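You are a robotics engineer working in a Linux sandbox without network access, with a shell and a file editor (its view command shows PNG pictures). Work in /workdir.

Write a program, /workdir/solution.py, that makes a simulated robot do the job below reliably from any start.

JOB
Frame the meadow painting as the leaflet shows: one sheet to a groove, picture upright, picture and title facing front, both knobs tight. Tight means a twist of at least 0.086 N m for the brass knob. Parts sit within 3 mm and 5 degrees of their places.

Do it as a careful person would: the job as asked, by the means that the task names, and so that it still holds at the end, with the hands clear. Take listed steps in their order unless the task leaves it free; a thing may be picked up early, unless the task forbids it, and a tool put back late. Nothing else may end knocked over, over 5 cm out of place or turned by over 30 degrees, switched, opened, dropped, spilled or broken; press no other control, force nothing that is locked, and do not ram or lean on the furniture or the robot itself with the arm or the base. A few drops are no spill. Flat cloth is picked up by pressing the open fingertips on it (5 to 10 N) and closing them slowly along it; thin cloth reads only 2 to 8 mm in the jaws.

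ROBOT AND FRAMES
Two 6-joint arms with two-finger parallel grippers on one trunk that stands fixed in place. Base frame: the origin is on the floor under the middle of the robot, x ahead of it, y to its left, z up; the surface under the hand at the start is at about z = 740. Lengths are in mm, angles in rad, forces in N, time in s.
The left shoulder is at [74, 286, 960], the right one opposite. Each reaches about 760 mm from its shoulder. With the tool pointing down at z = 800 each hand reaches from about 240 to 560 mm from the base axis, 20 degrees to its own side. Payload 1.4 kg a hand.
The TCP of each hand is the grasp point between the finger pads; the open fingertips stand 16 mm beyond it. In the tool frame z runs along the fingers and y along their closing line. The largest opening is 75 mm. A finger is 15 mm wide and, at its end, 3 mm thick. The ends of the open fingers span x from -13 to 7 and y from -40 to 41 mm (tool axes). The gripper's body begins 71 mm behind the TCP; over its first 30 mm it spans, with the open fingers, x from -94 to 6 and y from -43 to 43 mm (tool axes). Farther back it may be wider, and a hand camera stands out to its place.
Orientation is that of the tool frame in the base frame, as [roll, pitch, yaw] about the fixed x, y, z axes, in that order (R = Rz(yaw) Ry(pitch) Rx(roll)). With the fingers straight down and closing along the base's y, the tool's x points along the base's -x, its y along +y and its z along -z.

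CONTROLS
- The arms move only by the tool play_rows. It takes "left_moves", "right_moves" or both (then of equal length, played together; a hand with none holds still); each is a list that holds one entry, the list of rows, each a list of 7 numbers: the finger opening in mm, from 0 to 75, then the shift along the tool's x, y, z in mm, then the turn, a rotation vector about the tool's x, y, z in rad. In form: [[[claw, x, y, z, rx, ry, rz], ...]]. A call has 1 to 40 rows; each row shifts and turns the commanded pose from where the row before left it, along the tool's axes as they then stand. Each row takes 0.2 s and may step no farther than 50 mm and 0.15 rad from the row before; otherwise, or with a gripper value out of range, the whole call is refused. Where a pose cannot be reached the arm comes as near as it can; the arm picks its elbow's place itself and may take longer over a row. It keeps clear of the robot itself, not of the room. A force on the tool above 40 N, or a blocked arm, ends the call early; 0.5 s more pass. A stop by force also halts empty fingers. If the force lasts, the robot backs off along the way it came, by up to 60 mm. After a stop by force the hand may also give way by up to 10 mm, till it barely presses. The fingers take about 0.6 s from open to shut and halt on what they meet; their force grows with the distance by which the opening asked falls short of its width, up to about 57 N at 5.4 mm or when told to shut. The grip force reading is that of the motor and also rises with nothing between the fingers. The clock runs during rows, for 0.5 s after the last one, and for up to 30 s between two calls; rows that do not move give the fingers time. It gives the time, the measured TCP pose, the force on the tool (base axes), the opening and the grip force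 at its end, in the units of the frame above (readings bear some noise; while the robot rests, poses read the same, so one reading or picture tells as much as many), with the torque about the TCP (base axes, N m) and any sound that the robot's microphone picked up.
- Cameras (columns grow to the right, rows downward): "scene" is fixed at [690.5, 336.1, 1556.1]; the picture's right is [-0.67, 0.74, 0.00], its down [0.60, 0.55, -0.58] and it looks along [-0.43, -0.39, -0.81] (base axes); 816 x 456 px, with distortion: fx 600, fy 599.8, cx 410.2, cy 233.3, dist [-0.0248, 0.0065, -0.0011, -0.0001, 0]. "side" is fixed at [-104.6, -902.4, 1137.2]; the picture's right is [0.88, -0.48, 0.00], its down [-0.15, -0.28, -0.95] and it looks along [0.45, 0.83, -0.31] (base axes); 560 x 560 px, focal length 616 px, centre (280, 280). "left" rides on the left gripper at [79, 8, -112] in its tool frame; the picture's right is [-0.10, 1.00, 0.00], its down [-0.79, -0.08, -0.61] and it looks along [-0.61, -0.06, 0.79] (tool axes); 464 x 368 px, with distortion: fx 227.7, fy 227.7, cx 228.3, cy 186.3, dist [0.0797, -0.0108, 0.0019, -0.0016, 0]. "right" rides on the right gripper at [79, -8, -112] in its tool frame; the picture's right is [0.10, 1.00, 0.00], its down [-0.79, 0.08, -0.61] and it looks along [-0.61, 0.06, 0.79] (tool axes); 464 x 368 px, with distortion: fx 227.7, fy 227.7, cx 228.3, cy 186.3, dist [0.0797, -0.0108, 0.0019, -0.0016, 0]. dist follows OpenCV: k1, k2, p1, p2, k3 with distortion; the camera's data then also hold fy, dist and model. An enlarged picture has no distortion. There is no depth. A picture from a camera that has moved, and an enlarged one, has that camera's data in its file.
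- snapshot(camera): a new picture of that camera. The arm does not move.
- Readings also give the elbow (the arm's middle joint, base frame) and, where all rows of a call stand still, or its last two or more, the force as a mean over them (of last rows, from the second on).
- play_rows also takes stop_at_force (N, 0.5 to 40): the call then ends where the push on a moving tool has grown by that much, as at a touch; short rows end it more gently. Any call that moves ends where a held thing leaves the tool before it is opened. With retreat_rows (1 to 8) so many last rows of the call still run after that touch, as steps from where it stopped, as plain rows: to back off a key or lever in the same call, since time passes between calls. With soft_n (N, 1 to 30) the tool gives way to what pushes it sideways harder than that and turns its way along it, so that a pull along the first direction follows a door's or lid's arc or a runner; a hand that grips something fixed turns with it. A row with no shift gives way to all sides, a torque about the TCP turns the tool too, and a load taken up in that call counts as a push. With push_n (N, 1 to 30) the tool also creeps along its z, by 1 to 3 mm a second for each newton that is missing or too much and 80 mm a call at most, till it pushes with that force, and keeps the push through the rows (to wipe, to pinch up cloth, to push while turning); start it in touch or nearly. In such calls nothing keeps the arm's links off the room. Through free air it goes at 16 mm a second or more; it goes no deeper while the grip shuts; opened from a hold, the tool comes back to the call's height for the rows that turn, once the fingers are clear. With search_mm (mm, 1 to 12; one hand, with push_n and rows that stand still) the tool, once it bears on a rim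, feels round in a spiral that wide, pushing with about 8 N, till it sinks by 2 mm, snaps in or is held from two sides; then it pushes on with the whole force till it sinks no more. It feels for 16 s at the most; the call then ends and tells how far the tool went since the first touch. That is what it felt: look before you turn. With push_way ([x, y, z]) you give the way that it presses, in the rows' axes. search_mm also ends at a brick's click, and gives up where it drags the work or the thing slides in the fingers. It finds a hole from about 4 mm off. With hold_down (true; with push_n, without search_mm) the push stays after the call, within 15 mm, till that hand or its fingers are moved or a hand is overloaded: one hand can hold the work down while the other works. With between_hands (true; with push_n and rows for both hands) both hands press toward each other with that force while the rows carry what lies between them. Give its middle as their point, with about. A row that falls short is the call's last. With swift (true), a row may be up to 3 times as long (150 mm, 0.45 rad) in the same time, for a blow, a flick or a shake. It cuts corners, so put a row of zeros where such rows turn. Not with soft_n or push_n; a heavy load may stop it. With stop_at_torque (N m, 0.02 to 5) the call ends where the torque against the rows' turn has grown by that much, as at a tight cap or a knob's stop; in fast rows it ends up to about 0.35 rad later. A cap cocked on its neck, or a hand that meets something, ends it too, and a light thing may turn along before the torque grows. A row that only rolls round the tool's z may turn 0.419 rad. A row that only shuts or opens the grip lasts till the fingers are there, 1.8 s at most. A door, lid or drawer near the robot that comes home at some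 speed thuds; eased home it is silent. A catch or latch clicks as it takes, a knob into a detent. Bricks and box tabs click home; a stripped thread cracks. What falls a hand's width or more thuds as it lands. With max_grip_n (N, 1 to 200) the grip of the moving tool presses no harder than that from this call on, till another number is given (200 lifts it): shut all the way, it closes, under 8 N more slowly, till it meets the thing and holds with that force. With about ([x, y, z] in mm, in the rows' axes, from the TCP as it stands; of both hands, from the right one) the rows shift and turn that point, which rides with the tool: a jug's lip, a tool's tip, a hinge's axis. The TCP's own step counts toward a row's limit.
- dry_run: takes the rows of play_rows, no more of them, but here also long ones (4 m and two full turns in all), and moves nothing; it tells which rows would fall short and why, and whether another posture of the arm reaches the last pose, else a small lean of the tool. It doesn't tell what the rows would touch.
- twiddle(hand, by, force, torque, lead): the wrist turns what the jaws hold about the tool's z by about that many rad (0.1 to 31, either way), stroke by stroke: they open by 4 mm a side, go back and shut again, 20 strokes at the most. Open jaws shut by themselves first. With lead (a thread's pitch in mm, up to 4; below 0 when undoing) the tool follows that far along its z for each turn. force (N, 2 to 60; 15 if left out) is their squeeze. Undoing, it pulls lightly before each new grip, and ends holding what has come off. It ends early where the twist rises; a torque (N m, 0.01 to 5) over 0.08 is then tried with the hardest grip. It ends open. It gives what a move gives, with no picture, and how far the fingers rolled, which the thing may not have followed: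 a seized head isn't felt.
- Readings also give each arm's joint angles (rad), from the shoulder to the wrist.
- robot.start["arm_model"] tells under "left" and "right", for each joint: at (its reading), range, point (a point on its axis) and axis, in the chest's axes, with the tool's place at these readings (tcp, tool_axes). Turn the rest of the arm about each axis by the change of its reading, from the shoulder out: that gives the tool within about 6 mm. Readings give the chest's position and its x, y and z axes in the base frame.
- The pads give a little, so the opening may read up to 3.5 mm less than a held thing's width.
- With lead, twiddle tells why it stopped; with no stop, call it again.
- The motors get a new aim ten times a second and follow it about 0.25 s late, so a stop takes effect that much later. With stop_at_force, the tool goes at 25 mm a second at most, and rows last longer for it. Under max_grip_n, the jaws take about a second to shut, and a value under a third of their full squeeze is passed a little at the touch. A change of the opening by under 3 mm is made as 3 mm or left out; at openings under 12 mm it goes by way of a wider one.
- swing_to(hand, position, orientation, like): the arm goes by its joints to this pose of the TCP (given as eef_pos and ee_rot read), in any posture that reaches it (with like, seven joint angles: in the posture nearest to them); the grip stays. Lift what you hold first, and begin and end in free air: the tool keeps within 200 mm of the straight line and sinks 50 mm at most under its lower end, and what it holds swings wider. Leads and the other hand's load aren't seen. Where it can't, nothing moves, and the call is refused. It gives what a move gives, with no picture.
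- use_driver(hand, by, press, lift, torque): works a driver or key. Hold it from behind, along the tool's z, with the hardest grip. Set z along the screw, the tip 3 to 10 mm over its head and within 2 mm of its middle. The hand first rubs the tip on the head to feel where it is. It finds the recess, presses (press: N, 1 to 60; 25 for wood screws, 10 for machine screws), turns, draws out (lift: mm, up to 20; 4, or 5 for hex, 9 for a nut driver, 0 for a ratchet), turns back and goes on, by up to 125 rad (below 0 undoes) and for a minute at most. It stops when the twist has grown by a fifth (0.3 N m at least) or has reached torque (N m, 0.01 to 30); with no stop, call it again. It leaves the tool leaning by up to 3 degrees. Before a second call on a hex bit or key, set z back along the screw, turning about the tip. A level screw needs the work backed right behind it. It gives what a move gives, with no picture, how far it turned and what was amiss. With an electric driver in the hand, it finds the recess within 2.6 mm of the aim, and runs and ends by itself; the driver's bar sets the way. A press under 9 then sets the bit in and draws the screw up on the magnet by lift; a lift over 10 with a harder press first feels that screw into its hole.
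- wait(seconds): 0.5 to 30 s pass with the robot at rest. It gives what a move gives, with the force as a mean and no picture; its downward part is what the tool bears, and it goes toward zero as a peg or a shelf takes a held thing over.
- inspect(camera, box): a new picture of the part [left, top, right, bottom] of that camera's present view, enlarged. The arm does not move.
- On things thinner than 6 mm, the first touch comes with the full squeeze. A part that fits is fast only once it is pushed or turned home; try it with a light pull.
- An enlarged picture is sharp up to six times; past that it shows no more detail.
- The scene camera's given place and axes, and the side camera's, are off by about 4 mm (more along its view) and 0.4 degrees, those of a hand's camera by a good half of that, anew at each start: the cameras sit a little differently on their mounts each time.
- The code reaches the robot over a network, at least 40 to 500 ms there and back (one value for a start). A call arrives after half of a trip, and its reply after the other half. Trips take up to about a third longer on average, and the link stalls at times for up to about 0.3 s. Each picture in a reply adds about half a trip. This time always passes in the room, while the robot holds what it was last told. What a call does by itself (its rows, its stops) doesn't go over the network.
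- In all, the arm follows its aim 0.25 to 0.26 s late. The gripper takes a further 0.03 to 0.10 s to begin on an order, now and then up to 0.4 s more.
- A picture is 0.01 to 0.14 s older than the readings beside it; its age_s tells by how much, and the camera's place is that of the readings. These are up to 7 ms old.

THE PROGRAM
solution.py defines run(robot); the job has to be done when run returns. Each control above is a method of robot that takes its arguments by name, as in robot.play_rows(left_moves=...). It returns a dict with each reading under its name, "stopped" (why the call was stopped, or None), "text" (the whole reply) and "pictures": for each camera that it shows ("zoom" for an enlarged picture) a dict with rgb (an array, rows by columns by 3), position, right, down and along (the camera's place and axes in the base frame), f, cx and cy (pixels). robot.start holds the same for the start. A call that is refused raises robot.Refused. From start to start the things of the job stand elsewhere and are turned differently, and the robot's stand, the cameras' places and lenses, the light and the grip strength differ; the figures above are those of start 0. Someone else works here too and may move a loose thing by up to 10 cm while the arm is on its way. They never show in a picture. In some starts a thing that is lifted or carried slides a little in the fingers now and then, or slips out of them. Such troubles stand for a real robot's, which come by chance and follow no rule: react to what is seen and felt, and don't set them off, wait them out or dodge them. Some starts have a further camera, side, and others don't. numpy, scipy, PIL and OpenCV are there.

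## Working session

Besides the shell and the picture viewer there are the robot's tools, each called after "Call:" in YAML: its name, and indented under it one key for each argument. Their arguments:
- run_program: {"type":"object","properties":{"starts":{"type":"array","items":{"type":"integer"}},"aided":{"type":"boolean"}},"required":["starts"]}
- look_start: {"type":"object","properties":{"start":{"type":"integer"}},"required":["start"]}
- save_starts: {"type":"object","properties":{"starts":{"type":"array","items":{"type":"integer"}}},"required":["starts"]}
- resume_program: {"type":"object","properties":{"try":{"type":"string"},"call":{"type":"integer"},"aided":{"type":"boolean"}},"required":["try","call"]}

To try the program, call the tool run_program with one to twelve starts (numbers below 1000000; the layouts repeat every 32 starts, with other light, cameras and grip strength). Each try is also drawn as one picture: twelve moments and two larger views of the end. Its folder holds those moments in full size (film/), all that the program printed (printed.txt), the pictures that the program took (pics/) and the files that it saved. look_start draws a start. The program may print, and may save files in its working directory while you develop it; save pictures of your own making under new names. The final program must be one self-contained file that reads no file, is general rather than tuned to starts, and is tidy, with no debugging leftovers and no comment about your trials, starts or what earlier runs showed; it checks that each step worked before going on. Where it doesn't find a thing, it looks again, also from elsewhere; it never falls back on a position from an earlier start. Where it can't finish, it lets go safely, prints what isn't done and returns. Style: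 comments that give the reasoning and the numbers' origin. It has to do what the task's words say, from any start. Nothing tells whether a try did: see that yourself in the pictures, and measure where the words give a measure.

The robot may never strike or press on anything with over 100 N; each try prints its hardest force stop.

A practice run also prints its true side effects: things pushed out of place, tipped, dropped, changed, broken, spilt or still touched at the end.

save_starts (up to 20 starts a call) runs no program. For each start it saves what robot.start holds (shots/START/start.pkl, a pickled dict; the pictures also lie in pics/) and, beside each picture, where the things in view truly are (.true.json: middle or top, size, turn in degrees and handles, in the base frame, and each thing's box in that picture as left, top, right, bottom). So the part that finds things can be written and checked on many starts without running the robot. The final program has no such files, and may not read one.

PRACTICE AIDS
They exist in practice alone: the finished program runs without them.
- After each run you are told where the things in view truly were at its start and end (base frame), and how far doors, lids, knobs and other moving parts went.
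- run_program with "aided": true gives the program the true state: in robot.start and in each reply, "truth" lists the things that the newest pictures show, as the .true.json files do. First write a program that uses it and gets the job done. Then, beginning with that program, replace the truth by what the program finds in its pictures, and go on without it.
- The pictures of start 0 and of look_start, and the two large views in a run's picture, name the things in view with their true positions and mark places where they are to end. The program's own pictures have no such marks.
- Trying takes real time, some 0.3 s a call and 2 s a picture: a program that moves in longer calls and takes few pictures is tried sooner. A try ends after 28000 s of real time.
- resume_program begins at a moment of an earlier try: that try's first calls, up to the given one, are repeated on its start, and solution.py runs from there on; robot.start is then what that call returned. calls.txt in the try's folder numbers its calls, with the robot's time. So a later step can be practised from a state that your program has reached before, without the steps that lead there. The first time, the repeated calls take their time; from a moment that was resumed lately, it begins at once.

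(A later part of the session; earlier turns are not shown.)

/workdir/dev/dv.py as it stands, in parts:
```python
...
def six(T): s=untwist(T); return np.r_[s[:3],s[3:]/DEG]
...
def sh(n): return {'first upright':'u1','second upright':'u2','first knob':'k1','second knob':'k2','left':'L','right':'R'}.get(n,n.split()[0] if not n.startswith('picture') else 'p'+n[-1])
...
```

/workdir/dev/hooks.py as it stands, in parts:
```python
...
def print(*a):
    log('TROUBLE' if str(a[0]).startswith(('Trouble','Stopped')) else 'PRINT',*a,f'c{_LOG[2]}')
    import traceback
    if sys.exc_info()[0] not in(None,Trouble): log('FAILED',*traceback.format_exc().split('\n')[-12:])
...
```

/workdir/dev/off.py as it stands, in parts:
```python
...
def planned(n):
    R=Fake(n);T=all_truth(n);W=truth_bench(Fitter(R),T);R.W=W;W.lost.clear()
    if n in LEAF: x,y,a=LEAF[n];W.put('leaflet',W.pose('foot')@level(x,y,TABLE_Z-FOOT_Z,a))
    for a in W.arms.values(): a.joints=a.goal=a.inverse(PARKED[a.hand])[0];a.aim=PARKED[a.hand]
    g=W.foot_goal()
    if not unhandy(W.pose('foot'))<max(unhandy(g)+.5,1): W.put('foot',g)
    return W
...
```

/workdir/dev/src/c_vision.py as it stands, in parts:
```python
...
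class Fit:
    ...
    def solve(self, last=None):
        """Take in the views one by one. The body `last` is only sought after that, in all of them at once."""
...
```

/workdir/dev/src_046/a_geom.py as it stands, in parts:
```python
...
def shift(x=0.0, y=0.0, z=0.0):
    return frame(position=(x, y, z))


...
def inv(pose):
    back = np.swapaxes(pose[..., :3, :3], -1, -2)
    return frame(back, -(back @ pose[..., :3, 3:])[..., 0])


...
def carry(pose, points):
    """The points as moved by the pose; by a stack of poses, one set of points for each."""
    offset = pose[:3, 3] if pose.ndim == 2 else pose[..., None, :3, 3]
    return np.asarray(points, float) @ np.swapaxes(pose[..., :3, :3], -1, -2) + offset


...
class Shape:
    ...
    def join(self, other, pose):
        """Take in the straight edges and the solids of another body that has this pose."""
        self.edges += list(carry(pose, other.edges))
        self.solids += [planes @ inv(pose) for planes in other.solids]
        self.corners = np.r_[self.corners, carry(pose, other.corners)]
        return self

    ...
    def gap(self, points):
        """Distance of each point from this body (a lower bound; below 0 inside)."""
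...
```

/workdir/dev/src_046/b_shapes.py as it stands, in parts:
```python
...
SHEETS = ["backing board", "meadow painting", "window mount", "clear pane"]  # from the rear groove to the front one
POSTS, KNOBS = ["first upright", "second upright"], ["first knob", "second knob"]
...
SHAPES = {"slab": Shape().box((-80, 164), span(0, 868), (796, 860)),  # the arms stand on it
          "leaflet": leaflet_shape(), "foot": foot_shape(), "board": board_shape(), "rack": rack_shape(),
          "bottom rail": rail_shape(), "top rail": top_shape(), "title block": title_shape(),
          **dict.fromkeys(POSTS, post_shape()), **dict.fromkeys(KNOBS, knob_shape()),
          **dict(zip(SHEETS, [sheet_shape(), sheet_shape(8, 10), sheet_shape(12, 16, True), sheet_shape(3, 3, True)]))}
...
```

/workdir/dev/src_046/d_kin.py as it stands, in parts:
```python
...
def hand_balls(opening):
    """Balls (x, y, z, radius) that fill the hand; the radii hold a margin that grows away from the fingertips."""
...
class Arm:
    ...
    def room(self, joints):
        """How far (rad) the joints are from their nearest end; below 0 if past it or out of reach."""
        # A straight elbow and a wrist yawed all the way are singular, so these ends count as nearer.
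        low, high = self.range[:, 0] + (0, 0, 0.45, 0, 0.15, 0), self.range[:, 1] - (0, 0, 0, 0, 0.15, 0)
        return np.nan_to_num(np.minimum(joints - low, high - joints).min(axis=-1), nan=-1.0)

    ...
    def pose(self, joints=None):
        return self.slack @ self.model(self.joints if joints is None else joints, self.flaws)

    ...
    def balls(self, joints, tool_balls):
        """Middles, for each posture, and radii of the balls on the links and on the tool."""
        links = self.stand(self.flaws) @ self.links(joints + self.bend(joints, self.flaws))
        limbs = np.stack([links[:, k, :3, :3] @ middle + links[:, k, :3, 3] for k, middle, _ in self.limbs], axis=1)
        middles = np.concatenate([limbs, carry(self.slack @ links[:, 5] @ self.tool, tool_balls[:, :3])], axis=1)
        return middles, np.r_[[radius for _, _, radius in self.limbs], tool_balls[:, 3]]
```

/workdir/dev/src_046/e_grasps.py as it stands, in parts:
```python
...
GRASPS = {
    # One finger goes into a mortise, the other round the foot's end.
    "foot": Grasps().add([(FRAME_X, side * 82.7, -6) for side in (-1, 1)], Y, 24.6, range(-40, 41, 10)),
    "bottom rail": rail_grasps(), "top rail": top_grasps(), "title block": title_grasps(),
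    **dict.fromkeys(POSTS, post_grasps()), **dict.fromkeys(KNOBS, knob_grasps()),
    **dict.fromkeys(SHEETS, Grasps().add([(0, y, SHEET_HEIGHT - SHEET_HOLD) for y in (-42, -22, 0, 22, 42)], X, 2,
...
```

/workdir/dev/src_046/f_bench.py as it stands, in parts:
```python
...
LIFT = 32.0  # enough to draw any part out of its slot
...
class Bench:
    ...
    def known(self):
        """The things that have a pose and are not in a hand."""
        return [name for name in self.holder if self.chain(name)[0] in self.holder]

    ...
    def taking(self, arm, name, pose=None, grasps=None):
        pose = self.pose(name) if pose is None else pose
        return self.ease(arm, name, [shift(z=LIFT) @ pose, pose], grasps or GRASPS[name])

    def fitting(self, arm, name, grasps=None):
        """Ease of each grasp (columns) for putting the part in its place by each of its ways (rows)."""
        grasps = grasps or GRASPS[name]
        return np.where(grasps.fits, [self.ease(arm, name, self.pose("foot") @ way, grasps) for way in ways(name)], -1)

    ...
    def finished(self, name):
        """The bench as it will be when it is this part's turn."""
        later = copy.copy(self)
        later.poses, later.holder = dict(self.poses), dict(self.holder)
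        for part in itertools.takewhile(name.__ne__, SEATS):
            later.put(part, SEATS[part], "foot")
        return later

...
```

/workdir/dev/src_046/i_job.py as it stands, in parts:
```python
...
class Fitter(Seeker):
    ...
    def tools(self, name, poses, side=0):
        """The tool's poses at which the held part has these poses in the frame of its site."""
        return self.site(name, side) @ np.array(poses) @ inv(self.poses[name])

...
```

```bash
cd /workdir && . dev/env && (timeout 300 python dev/logic.py 24 2>&1 | tail -4 | cut -c1-400) ; ls runs/048_start24/pics | head -5; head -c 1500 runs/048_start25/calls.txt
```

```text
Trouble: there is no way to take the meadow painting.
Trouble: there is no way to take the meadow painting.
Trouble: there is no way to take the meadow painting.
24 FAIL 10 tries at one step have failed 8s calls 120 rows 953 hand:r:u2 hand:l:backing hand:r:backing with:l with:r with:l with:r with:l with:r with:l with:r with:l with:r with:l with:r with:l with:r with:l with:r with:l with:r
000_left.json
000_left.png
000_right.json
000_right.png
000_scene.json
1 3.4 s play_rows
2 6.7 s play_rows
3 6.8 s snapshot
4 6.9 s snapshot
5 14.8 s play_rows
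6 14.9 s snapshot
7 19.1 s play_rows
8 19.2 s snapshot
9 27.0 s play_rows
10 27.1 s snapshot
11 32.2 s play_rows
12 32.4 s snapshot
13 36.1 s play_rows
14 36.2 s snapshot
15 41.2 s play_rows
16 41.3 s snapshot
17 45.7 s play_rows
18 45.8 s snapshot
19 52.7 s play_rows
20 52.8 s snapshot
21 60.9 s play_rows
22 61.0 s snapshot
23 69.1 s play_rows
24 72.3 s play_rows
25 72.4 s snapshot
26 77.2 s play_rows
27 77.3 s snapshot
28 84.3 s play_rows
29 84.4 s snapshot
30 94.2 s play_rows
31 96.2 s play_rows
32 96.3 s snapshot
33 103.9 s play_rows
34 104.0 s snapshot
35 108.5 s play_rows
36 108.6 s snapshot
37 113.8 s play_rows
38 113.9 s snapshot
39 121.7 s play_rows
40 121.8 s snapshot
41 127.6 s play_rows
42 127.7 s snapshot
43 134.1 s play_rows
44 134.2 s snapshot
45 141.6 s play_rows
46 141.7 s snapshot
47 145.4 s play_rows
48 145.5 s inspect
49 149.9 s play_rows
50 150.0 s inspect
51 154.6 s play_rows
52 154.7 s snapshot
53 159.0 s play_rows
54 159.1 s inspect
55 166.8 s play_rows
56 166.9 s snapshot
57 173.5 s play_rows
58 173.6 s inspect
59 178.8 s play_rows
60 182.5 s play_rows
61 182.6 s snapshot
62 183.1 s snapshot
63 183.6 s inspect
64 183.8 s inspect
65 185.5 s inspect
66 185.7 s inspect
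67 186.7 s inspect
68 186.9 s inspect
69 188.9 s inspect
70 189.1 s inspect
71 190.7 s inspect
72 190.9 s inspect
73 192.6 s inspect
74 192.8 s inspect
75 194.2 s inspect
76 194.4 s inspect
77 196.1 s 
```

```bash
cd /workdir && . dev/env && cat > /tmp/t24.py <<'E'
exec(open('dev/off.py').read())
W=planned(24);print(six(W.pose('foot')))
name='meadow painting';L=W.finished(name)
for a in L.arms.values():
    t=L.taking(a,name);f=L.fitting(a,name).max(axis=0);print(a.hand,'take',t.max().round(2),(t>0).sum(),'fit',f.max().round(2),(f>0).sum())
    for k in np.argsort(-t)[:4]: print('   ',t[k].round(2),six(GRASPS[name].tools[k]).round())
a=L.arms['left'];g=GRASPS[name];P=L.pose(name)
steps=[shift(z=LIFT)@P@g.tools,P@g.tools,P@g.tools@shift(z=-16),P@g.tools@shift(z=-32)]
J=a.solve(np.concatenate(steps)).reshape(4,-1,6);room=a.room(J).min(axis=0)
for k in np.argsort(-room)[:25]:
    gaps={n:round(float(min((SHAPES[n].gap(carry(inv(L.pose(n)),m[:,6:]))-r[6:]).min() for m,r in [a.balls(J[:,k],hand_balls(32))])),1) for n in L.known() if n!=name}
    print(room[k].round(2),six(g.tools[k]).round(),{sh(n):v for n,v in gaps.items() if v<5})
E
python /tmp/t24.py
```

```text
[500.  10. 762.   0.   0.   0.]
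left take -0.14 0 fit 1.0 3
    -0.14 [   0.  -41.  151.  116. -116.   21.]
    -0.16 [   0.  -42.  151.  122. -122.   11.]
    -0.21 [   0.   42.  151. -122. -122.  -11.]
    -0.24 [   0.   41.  151. -116. -116.  -21.]
right take -5.15 0 fit 1.0 3
    -5.15 [  0. -33. 143.  77.  77. -64.]
    -5.15 [  0. -33. 145.  84.  84. -59.]
    -5.15 [  0. -33. 147.  91.  91. -52.]
    -5.15 [  0. -34. 149.  98.  98. -45.]
0.0 [   0.  -41.  151.  116. -116.   21.] {}
-0.0 [   0.  -42.  151.  122. -122.   11.] {}
-0.01 [   0.   42.  151. -122. -122.  -11.] {}
-0.02 [   0.   41.  151. -116. -116.  -21.] {}
-0.03 [   0.  -39.  151.  110. -110.   30.] {}
-0.03 [   0.  -22.  151.  122. -122.   11.] {}
-0.03 [  0.  44. 150. 127. 127.   0.] {}
-0.03 [   0.  -44.  150.  127. -127.    0.] {}
-0.03 [   0.  -24.  150.  127. -127.    0.] {}
-0.04 [  0.  24. 150. 127. 127.   0.] {}
-0.04 [   0.   22.  151. -122. -122.  -11.] {}
-0.04 [  0. -37. 151. 116. 116. -21.] {}
-0.05 [   0.   -2.  150.  127. -127.    0.] {}
-0.05 [   0.  -21.  151.  116. -116.   21.] {}
-0.05 [  0.   2. 150. 127. 127.   0.] {}
-0.05 [   0.   37.  151. -116.  116.   21.] {}
-0.05 [  0. -36. 151. 110. 110. -30.] {}
-0.06 [   0.   39.  151. -110. -110.  -30.] {}
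-0.06 [  0. -18. 151. 122. 122. -11.] {}
-0.06 [   0.   18.  151. -122.  122.   11.] {}
-0.06 [  0.   4. 151. 122. 122. -11.] {}
-0.07 [  0. -17. 151. 116. 116. -21.] {}
-0.07 [   0.   38.  151. -122.  122.   11.] {}
-0.07 [   0.   -4.  151. -122.  122.   11.] {}
-0.07 [   0.   -0.  151.  122. -122.   11.] {}
```

```bash
cd /workdir && . dev/env && cat >> /tmp/t24.py <<'E'
print(a.range.round(2))
for k in np.argsort(-room)[:8]: print(J[:,k].round(2).tolist())
for n in range(26):
    W=planned(n);r=[]
    for name in SHEETS+POSTS+['top rail']+KNOBS:
        L=W.finished(name);r.append(max(L.taking(a,name).max() for a in L.arms.values()))
    print(n,'rack',six(W.pose('rack'))[[0,1,5]].round(),'board',six(W.pose('board'))[[0,1,5]].round(),'foot',six(W.pose('foot'))[[0,1,5]].round(),np.round(r,2))
E
python /tmp/t24.py | tail -41
```

```text
-0.07 [   0.   -0.  151.  122. -122.   11.] {}
[[-2.58  3.02]
 [-1.54  2.06]
 [ 0.03  3.05]
 [-1.54  1.54]
 [ 0.03  3.11]
 [-2.06  2.06]]
[[-0.27, 0.98, 0.69, 1.52, 1.22, 1.45], [-0.27, 0.96, 0.85, 1.38, 1.22, 1.45], [-0.28, 0.97, 0.77, 1.45, 1.22, 1.44], [-0.29, 0.99, 0.67, 1.53, 1.22, 1.43]]
[[-0.21, 0.96, 0.66, 1.53, 1.4, 1.52], [-0.21, 0.93, 0.84, 1.38, 1.4, 1.52], [-0.21, 0.94, 0.76, 1.45, 1.4, 1.51], [-0.22, 0.96, 0.65, 1.54, 1.4, 1.51]]
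[[-0.09, 0.97, 0.65, 1.54, 1.75, -1.5], [-0.09, 0.94, 0.83, 1.39, 1.75, -1.5], [-0.08, 0.95, 0.75, 1.46, 1.75, -1.49], [-0.07, 0.97, 0.64, 1.55, 1.75, -1.49]]
[[-0.03, 0.99, 0.66, 1.54, 1.92, -1.44], [-0.03, 0.97, 0.83, 1.39, 1.92, -1.44], [-0.02, 0.98, 0.75, 1.47, 1.92, -1.42], [-0.01, 1.01, 0.64, 1.55, 1.92, -1.41]]
[[-0.32, 1.02, 0.69, 1.53, 1.05, 1.39], [-0.32, 1.01, 0.83, 1.4, 1.05, 1.39], [-0.33, 1.02, 0.75, 1.47, 1.06, 1.37], [-0.35, 1.05, 0.65, 1.56, 1.06, 1.35]]
[[-0.25, 0.98, 0.62, 1.56, 1.4, 1.48], [-0.25, 0.94, 0.82, 1.4, 1.4, 1.48], [-0.26, 0.96, 0.73, 1.48, 1.4, 1.47], [-0.26, 0.99, 0.61, 1.56, 1.4, 1.46]]
[[-0.15, 0.97, 0.61, 1.57, 1.58, -1.56], [-0.15, 0.93, 0.81, 1.4, 1.58, -1.56], [-0.15, 0.94, 0.73, 1.48, 1.58, -1.56], [-0.15, 0.97, 0.61, 1.57, 1.58, -1.56]]
[[-0.15, 0.97, 0.61, 1.57, 1.57, 1.58], [-0.15, 0.93, 0.81, 1.4, 1.57, 1.58], [-0.15, 0.94, 0.72, 1.48, 1.57, 1.58], [-0.15, 0.97, 0.61, 1.57, 1.57, 1.58]]
0 rack [374. 130.   3.] board [ 363. -437.   -1.] foot [ 430. -126.    0.] [1. 1. 1. 1. 1. 1. 1. 1. 1.]
1 rack [438. 228.   7.] board [ 436. -293.    0.] foot [430. -36.   0.] [1. 1. 1. 1. 1. 1. 1. 1. 1.]
2 rack [490. 177.  12.] board [ 442. -386.    1.] foot [430. -93.   0.] [1. 1. 1. 1. 1. 1. 1. 1. 1.]
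3 rack [471. 248.   2.] board [ 468. -293.   -3.] foot [430. -26.   0.] [1.   0.42 1.   1.   1.   1.   1.   1.   1.  ]
4 rack [403. 354.   8.] board [ 433. -192.    8.] foot [430.  57.   0.] [1. 1. 1. 1. 1. 1. 1. 1. 1.]
5 rack [467. 279.  -3.] board [ 471. -282.  -10.] foot [440.  16.   0.] [1. 1. 1. 1. 1. 1. 1. 1. 1.]
6 rack [349. 136.   4.] board [ 393. -404.    9.] foot [ 430. -116.    0.] [1. 1. 1. 1. 1. 1. 1. 1. 1.]
7 rack [389. 222.   1.] board [ 344. -339.    2.] foot [430. -51.   0.] [1. 1. 1. 1. 1. 1. 1. 1. 1.]
8 rack [432. 271.   2.] board [ 415. -270.    0.] foot [430.   3.   0.] [1. 1. 1. 1. 1. 1. 1. 1. 1.]
9 rack [459. 308. -10.] board [ 482. -242.   -7.] foot [430.  17.   0.] [0.79 1.   1.   1.   1.   1.   1.   1.   1.  ]
10 rack [439. 255.  18.] board [ 415. -296.    9.] foot [430. -22.   0.] [1. 1. 1. 1. 1. 1. 1. 1. 1.]
11 rack [425. 243. -15.] board [ 400. -320.    1.] foot [435. -67.  -1.] [1. 1. 1. 1. 1. 1. 1. 1. 1.]
12 rack [342. 143.  -7.] board [ 392. -438.    2.] foot [ 430. -122.    0.] [1. 1. 1. 1. 1. 1. 1. 1. 1.]
13 rack [431. 252.  -6.] board [ 407. -324.    2.] foot [430. -16.   0.] [1. 1. 1. 1. 1. 1. 1. 1. 1.]
14 rack [431. 342.  19.] board [ 409. -237.   -2.] foot [438.  34.  -2.] [1. 1. 1. 1. 1. 1. 1. 1. 1.]
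15 rack [441. 127.  12.] board [ 426. -409.  -12.] foot [ 445. -140.    0.] [1. 1. 1. 1. 1. 1. 1. 1. 1.]
16 rack [515. 134.  11.] board [ 509. -434.    6.] foot [ 430. -130.    0.] [0.76 1.   1.   1.   1.   1.   1.   1.   1.  ]
17 rack [438. 342.  14.] board [ 391. -232.   -6.] foot [430.  53.   0.] [1. 1. 1. 1. 1. 1. 1. 1. 1.]
18 rack [363. 261.   7.] board [ 365. -320.    0.] foot [430. -53.   0.] [1. 1. 1. 1. 1. 1. 1. 1. 1.]
19 rack [441. 163.  -7.] board [ 445. -424.  -12.] foot [430. -98.   0.] [1. 1. 1. 1. 1. 1. 1. 1. 1.]
20 rack [447. 225.   2.] board [ 484. -311.   -2.] foot [430. -53.   0.] [1.   0.99 1.   1.   1.   1.   1.   1.   1.  ]
21 rack [489. 291. -25.] board [ 456. -275.  -11.] foot [430.  12.   0.] [1. 1. 1. 1. 1. 1. 1. 1. 1.]
22 rack [416. 306. -23.] board [ 413. -259.  -10.] foot [448.   4.  -3.] [1. 1. 1. 1. 1. 1. 1. 1. 1.]
23 rack [361. 143.   5.] board [ 366. -423.   11.] foot [ 430. -112.    0.] [1. 1. 1. 1. 1. 1. 1. 1. 1.]
24 rack [495. 294.   9.] board [ 512. -278.   -7.] foot [500.  10.   0.] [ 1.   -0.14  1.    1.    1.    1.    1.    1.    1.  ]
25 rack [372. 189.   1.] board [ 377. -360.   -2.] foot [430. -64.   0.] [1. 1. 1. 1. 1. 1. 1. 1. 1.]
```

View /workdir/runs/048_start25/film.png

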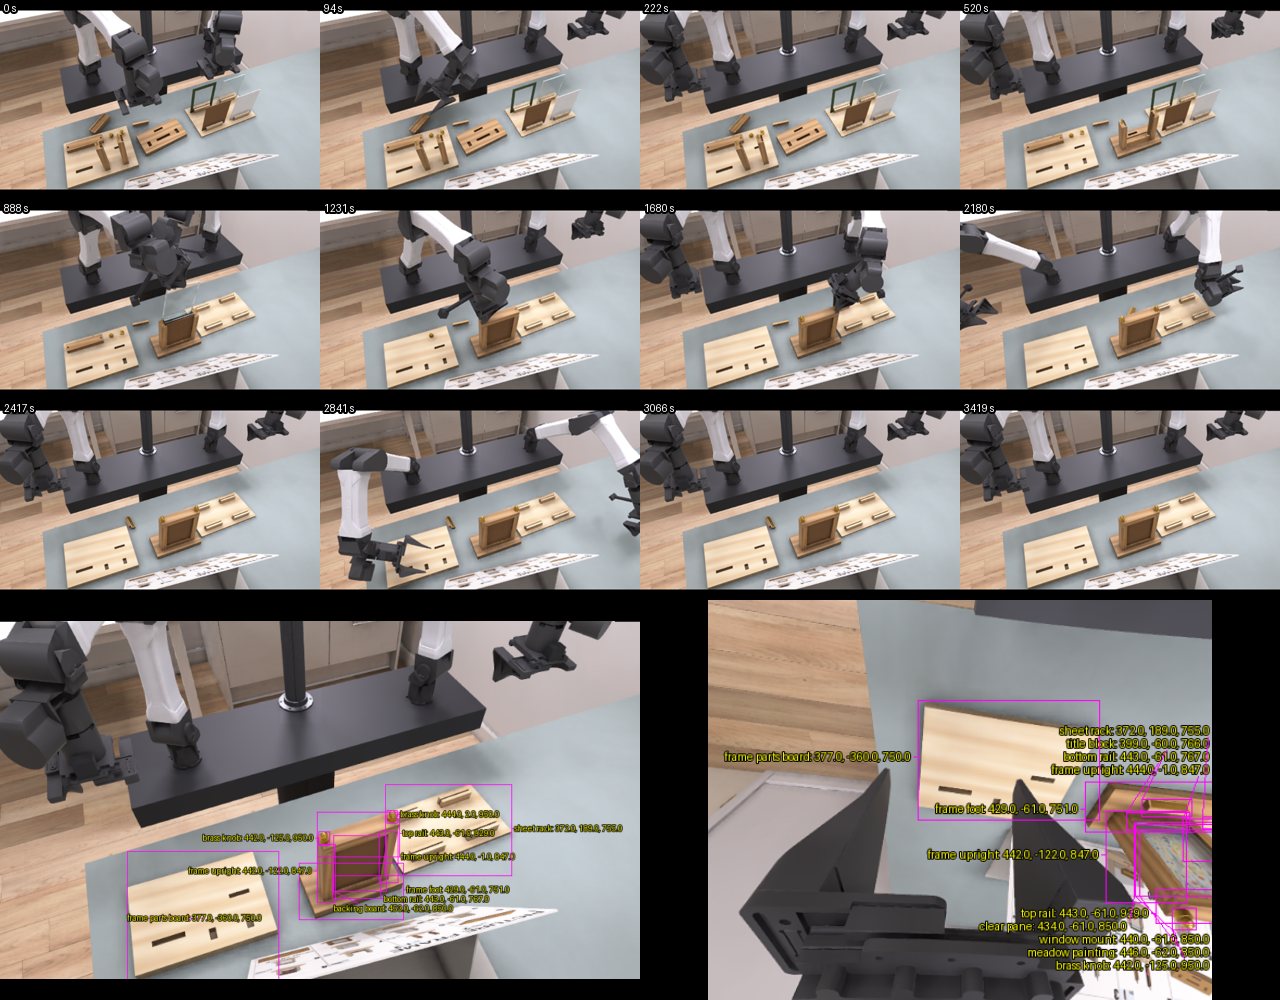

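```bash
cd /workdir && cat runs/048_start25/printed.txt; python - <<'E'
L=[l.split() for l in open('runs/048_start25/calls.txt')]
s=''.join({'play_rows':'.','snapshot':'S','inspect':'i'}.get(l[3],'?') for l in L)
for k in range(0,len(s),100): print(k+1,L[k][1],s[k:k+100])
E
```

```text
Trouble: the first knob did not go in.
Trouble: the title block is not where it should be.
Trouble: the title block is nowhere to be seen.
Trouble: the title block is nowhere to be seen.
Trouble: the title block is nowhere to be seen.
Trouble: the title block is nowhere to be seen.
The painting is framed.
1 3.4 ..SS.S.S.S.S.S.S.S.S.S..S.S.S..S.S.S.S.S.S.S.S.i.i.S.i.S.i..SSiiiiiiiiiiiiiiiiiiiiiiii.i.i.SSiiiiiii
101 227.1 iiiiiiiiiiiiiiiii.i.i..i..........S..i........iiii...iiii........iiii..i.........iiii.....iiii.....i
201 377.2 iii..i......S......i.i..i.....iiii......iiii.....iiii..iiii...iiii..iiii......iiii........iiii...S..
301 533.4 ....iiii..i.........SS.......iii.i......iii....iii..iiii...iiii...ii.......ii.i......iii.....iii....
401 709.2 ....iii..iii.i.i...iii...i......ii.i...iii.....iiii.....iii....iiii.....iiii.......iiii...iii...ii..
501 864.1 .....ii.i......iii...........iiii..iiii...iiii..i.......iiii.i....iiii.....iiii...i........i.i.i....
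601 1056.1 ..ii.i.....ii.i...ii.i.i.i...ii.i.i.i......ii...i...i.....................i.......................i.
701 1298.7 .....................i...................i...........i..........i...........i............i..........
801 1454.5 .i.............i.......ii.i.....iii......iii...i....i.......................i......................i
901 1672.5 ......................i...................i...........i...........i............i..........i.........
1001 1826.2 ...i..............i.......S.....i.i...i...i.i.SSii.i.i.i.i.i.i..SSiiiiiiiiiiiiiiiiiiiiiiii.i.i.i.i.i
1101 2011.9 .i.i.i.i.i.i.S.i.S.S.S.i.i.i.i.S.i.i.i.i.i.i.i.i.i.i.i.i...i.i..SSii.i.i.i.i.SSiiiiiiiiiiiiiiiiiiiii
1201 2257.9 iii.i.i.i.i.i.i.i.i.i.i.i...i......S.....i.i...SSii.i.i.SSiiiiiiiiiiiiiiiiiiiiiiii.i.i.i.i.i.i.i.i.S
1301 2484.7 .i.i.S.i.i.i.i.i.i.S.i.i.i.i.i.i.i.i.i.i.i.i...i.i..SSii.i.i.SSiiiiiiiiiiiiiiiiiiiiiiii.i.i.i.i.i.i.
1401 2751.7 i.i.i.i.i.i.i.S.S.S.S.S..i.i.S.i.i.i.S.i.i..i.i..i.i.i.i.i.i..i.i.i.i...i.i..SSii.i.i.SSiiiiiiiiiiii
1501 3073.5 iiiiiiiiiiii.i.i.i.i.i.i.i.i.i.i.i.i.i.i.i.i.i.S.i.i.i.S.i.i.S.i.i.i.S.i.i.i.i.i.i.i.i.i.i...i.i..SS
1601 3327.7 ii.i.i..i......iii.i...iii.i.i.......iii....
```

```bash
cd /workdir && . dev/env && ls runs/048_start25/pics | grep png | awk -F_ '$1>=1024 && $1<=1052 || $1>=1222 && $1<=1256 || $1>=1596 && $1<=1612' | tr '\n' ' '; cat > dev/mp.py <<'E'
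# mp.py RUNDIR cols width call... -> m0.png of saved pics
import sys,glob,cv2,numpy as np
d,cols,w=sys.argv[1],int(sys.argv[2]),int(sys.argv[3]);T=[]
for c in sys.argv[4:]:
    f=[x for x in glob.glob(f'{d}/pics/{int(c):03d}_*.png')][0];im=cv2.imread(f);h=int(w*.8)
    s=min(w/im.shape[1],h/im.shape[0]);im=cv2.resize(im,None,fx=s,fy=s,interpolation=cv2.INTER_AREA);t=np.zeros((h,w,3),np.uint8);t[:im.shape[0],:im.shape[1]]=im[:h,:w]
    cv2.putText(t,c,(3,14),0,.5,(0,0,255),2);T.append(t)
T+=[0*T[0]]*(-len(T)%cols);cv2.imwrite('m0.png',np.vstack([np.hstack(T[k:k+cols]) for k in range(0,len(T),cols)]))
E
python dev/mp.py runs/048_start25 4 280 1027 1033 1035 1039 1043 1045 1235 1241 1247 1253 1255 1604 
```

```text
1027_zoom.png 1040_zoom.png 1051_zoom.png 1223_zoom.png 1225_zoom.png 1228_scene.png 1229_side.png 1230_zoom.png 1231_zoom.png 1233_zoom.png 1235_zoom.png 1237_zoom.png 1239_zoom.png 1241_scene.png 1242_side.png 1243_zoom.png 1244_zoom.png 1245_zoom.png 1246_zoom.png 1247_zoom.png 1248_zoom.png 1249_zoom.png 1250_zoom.png 1251_zoom.png 1252_zoom.png 1253_zoom.png 1254_zoom.png 1255_zoom.png 1256_zoom.png 1597_zoom.png 1599_zoom.png 1601_zoom.png 1603_zoom.png 1605_zoom.png 1607_zoom.png 1609_zoom.png 1611_zoom.png Traceback (most recent call last):
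  File "/workdir/dev/mp.py", line 5, in <module>
    f=[x for x in glob.glob(f'{d}/pics/{int(c):03d}_*.png')][0];im=cv2.imread(f);h=int(w*.8)
      ~~~~~~~~~~~~~~~~~~~~~~~~~~~~~~~~~~~~~~~~~~~~~~~~~~~~~~^^^
IndexError: list index out of range
```

```bash
cd /workdir && . dev/env && ls runs/048_start25/pics | grep png | sort -n | awk -F_ '$1>=985' | sed 's/_zoom.png//; s/.png//' | tr '\n' ' ' | cut -c1-2600
```

```text
1002 1015 1027 1040 1051 1064 1079 1088_left 1094 1096 1100 1104 1106 1108_scene 1109_side 1110 1111 1113 1115 1117 1119 1121 1123 1126_scene 1127_side 1128 1129 1130 1131 1132 1133 1134 1135 1136 1137 1138 1139 1140 1141 1142 1143 1144 1145 1146 1147 1148 1149 1150 1151 1153 1155 1157 1159 1161 1163 1165 1167 1169 1171 1173 1175_right 1177 1180_right 1182_right 1184_right 1186 1188 1190 1192 1194_left 1196 1198 1200 1202 1204 1206 1208 1210 1212 1214 1216 1219 1223 1225 1228_scene 1229_side 1230 1231 1233 1235 1237 1239 1241_scene 1242_side 1243 1244 1245 1246 1247 1248 1249 1250 1251 1252 1253 1254 1255 1256 1257 1258 1259 1260 1261 1262 1263 1264 1265 1266 1268 1270 1272 1274 1276 1278 1280 1282 1284 1286 1288 1292 1299_left 1306 1308 1312_scene 1313_side 1314 1315 1317 1319 1321_scene 1322_side 1323 1324 1325 1326 1327 1328 1329 1330 1331 1332 1333 1334 1335 1336 1337 1338 1339 1340 1341 1342 1343 1344 1345 1346 1348 1350 1352 1354 1356 1358 1360 1362 1364_right 1366 1368 1370_right 1372 1374 1376 1378 1381 1383 1385_left 1387 1389 1391 1393 1395 1397 1399 1401 1403 1405 1407 1409 1413 1415 1418_scene 1419_side 1420 1421 1423 1425 1427_scene 1428_side 1429 1430 1431 1432 1433 1434 1435 1436 1437 1438 1439 1440 1441 1442 1443 1444 1445 1446 1447 1448 1449 1450 1451 1452 1454 1456 1458 1460 1462 1464 1466 1468 1470 1472 1474 1476 1478 1480_right 1482_right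 1484_right 1486_right 1488_right 1492 1494 1496_left 1498 1500 1502 1504_left 1506 1508 1511 1513 1516 1518 1520 1522 1524 1526 1529 1532 1534 1536 1540 1542 1545_scene 1546_side 1547 1548 1550 1552 1554_scene 1555_side 1556 1557 1558 1559 1560 1561 1562 1563 1564 1565 1566 1567 1568 1569 1570 1571 1572 1573 1574 1575 1576 1577 1578 1579 1581 1583 1585 1587 1589 1591 1593 1595 1597 1599 1601 1603 1605 1607 1609 1611 1613 1615_right 1617 1619 1621 1623_right 1625 1627 1630_left 1632 1634 1636 1638_left 1640 1642 1644 1646 1648 1650 1652 1654 1656 1658 1662 1664 1667_scene 1668_side 1669 1670 1672 1674 1677 1684 1685 1686 1688 1692 1693 1694 1696 1698 1706 1707 1708 
```

```bash
cd /workdir && . dev/env && python dev/mp.py runs/048_start25 5 250 1088 1094 1096 1100 1104 1106 1110 1111 1113 1115 1286 1288 1292 1299 1306 1308 1314 1315 1317 1319
```

```text
(no output)
```

View /workdir/m0.png

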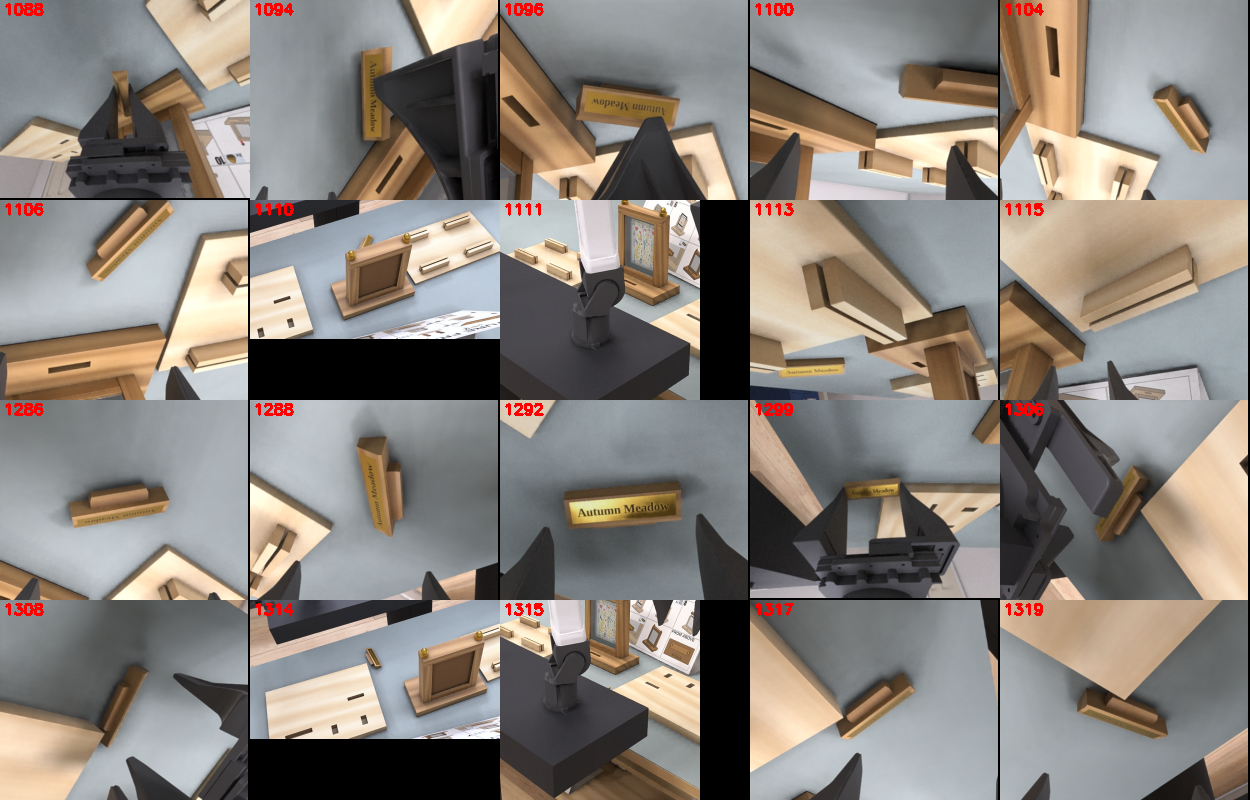

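```bash
cd /workdir; wc -l dev/src/*.py; md5sum solution.py dev/final_048.py
```

```text
   253 dev/src/a_geom.py
   148 dev/src/b_shapes.py
   335 dev/src/c_vision.py
   109 dev/src/c_wscan.py
   164 dev/src/d_kin.py
   164 dev/src/e_grasps.py
   340 dev/src/f_bench.py
   324 dev/src/g_worker.py
   300 dev/src/h_find.py
   546 dev/src/i_job.py
    19 dev/src/z_run.py
  2702 total
b9a1f610afdcb5d49aff1b7a7fc65196  solution.py
b9a1f610afdcb5d49aff1b7a7fc65196  dev/final_048.py
```

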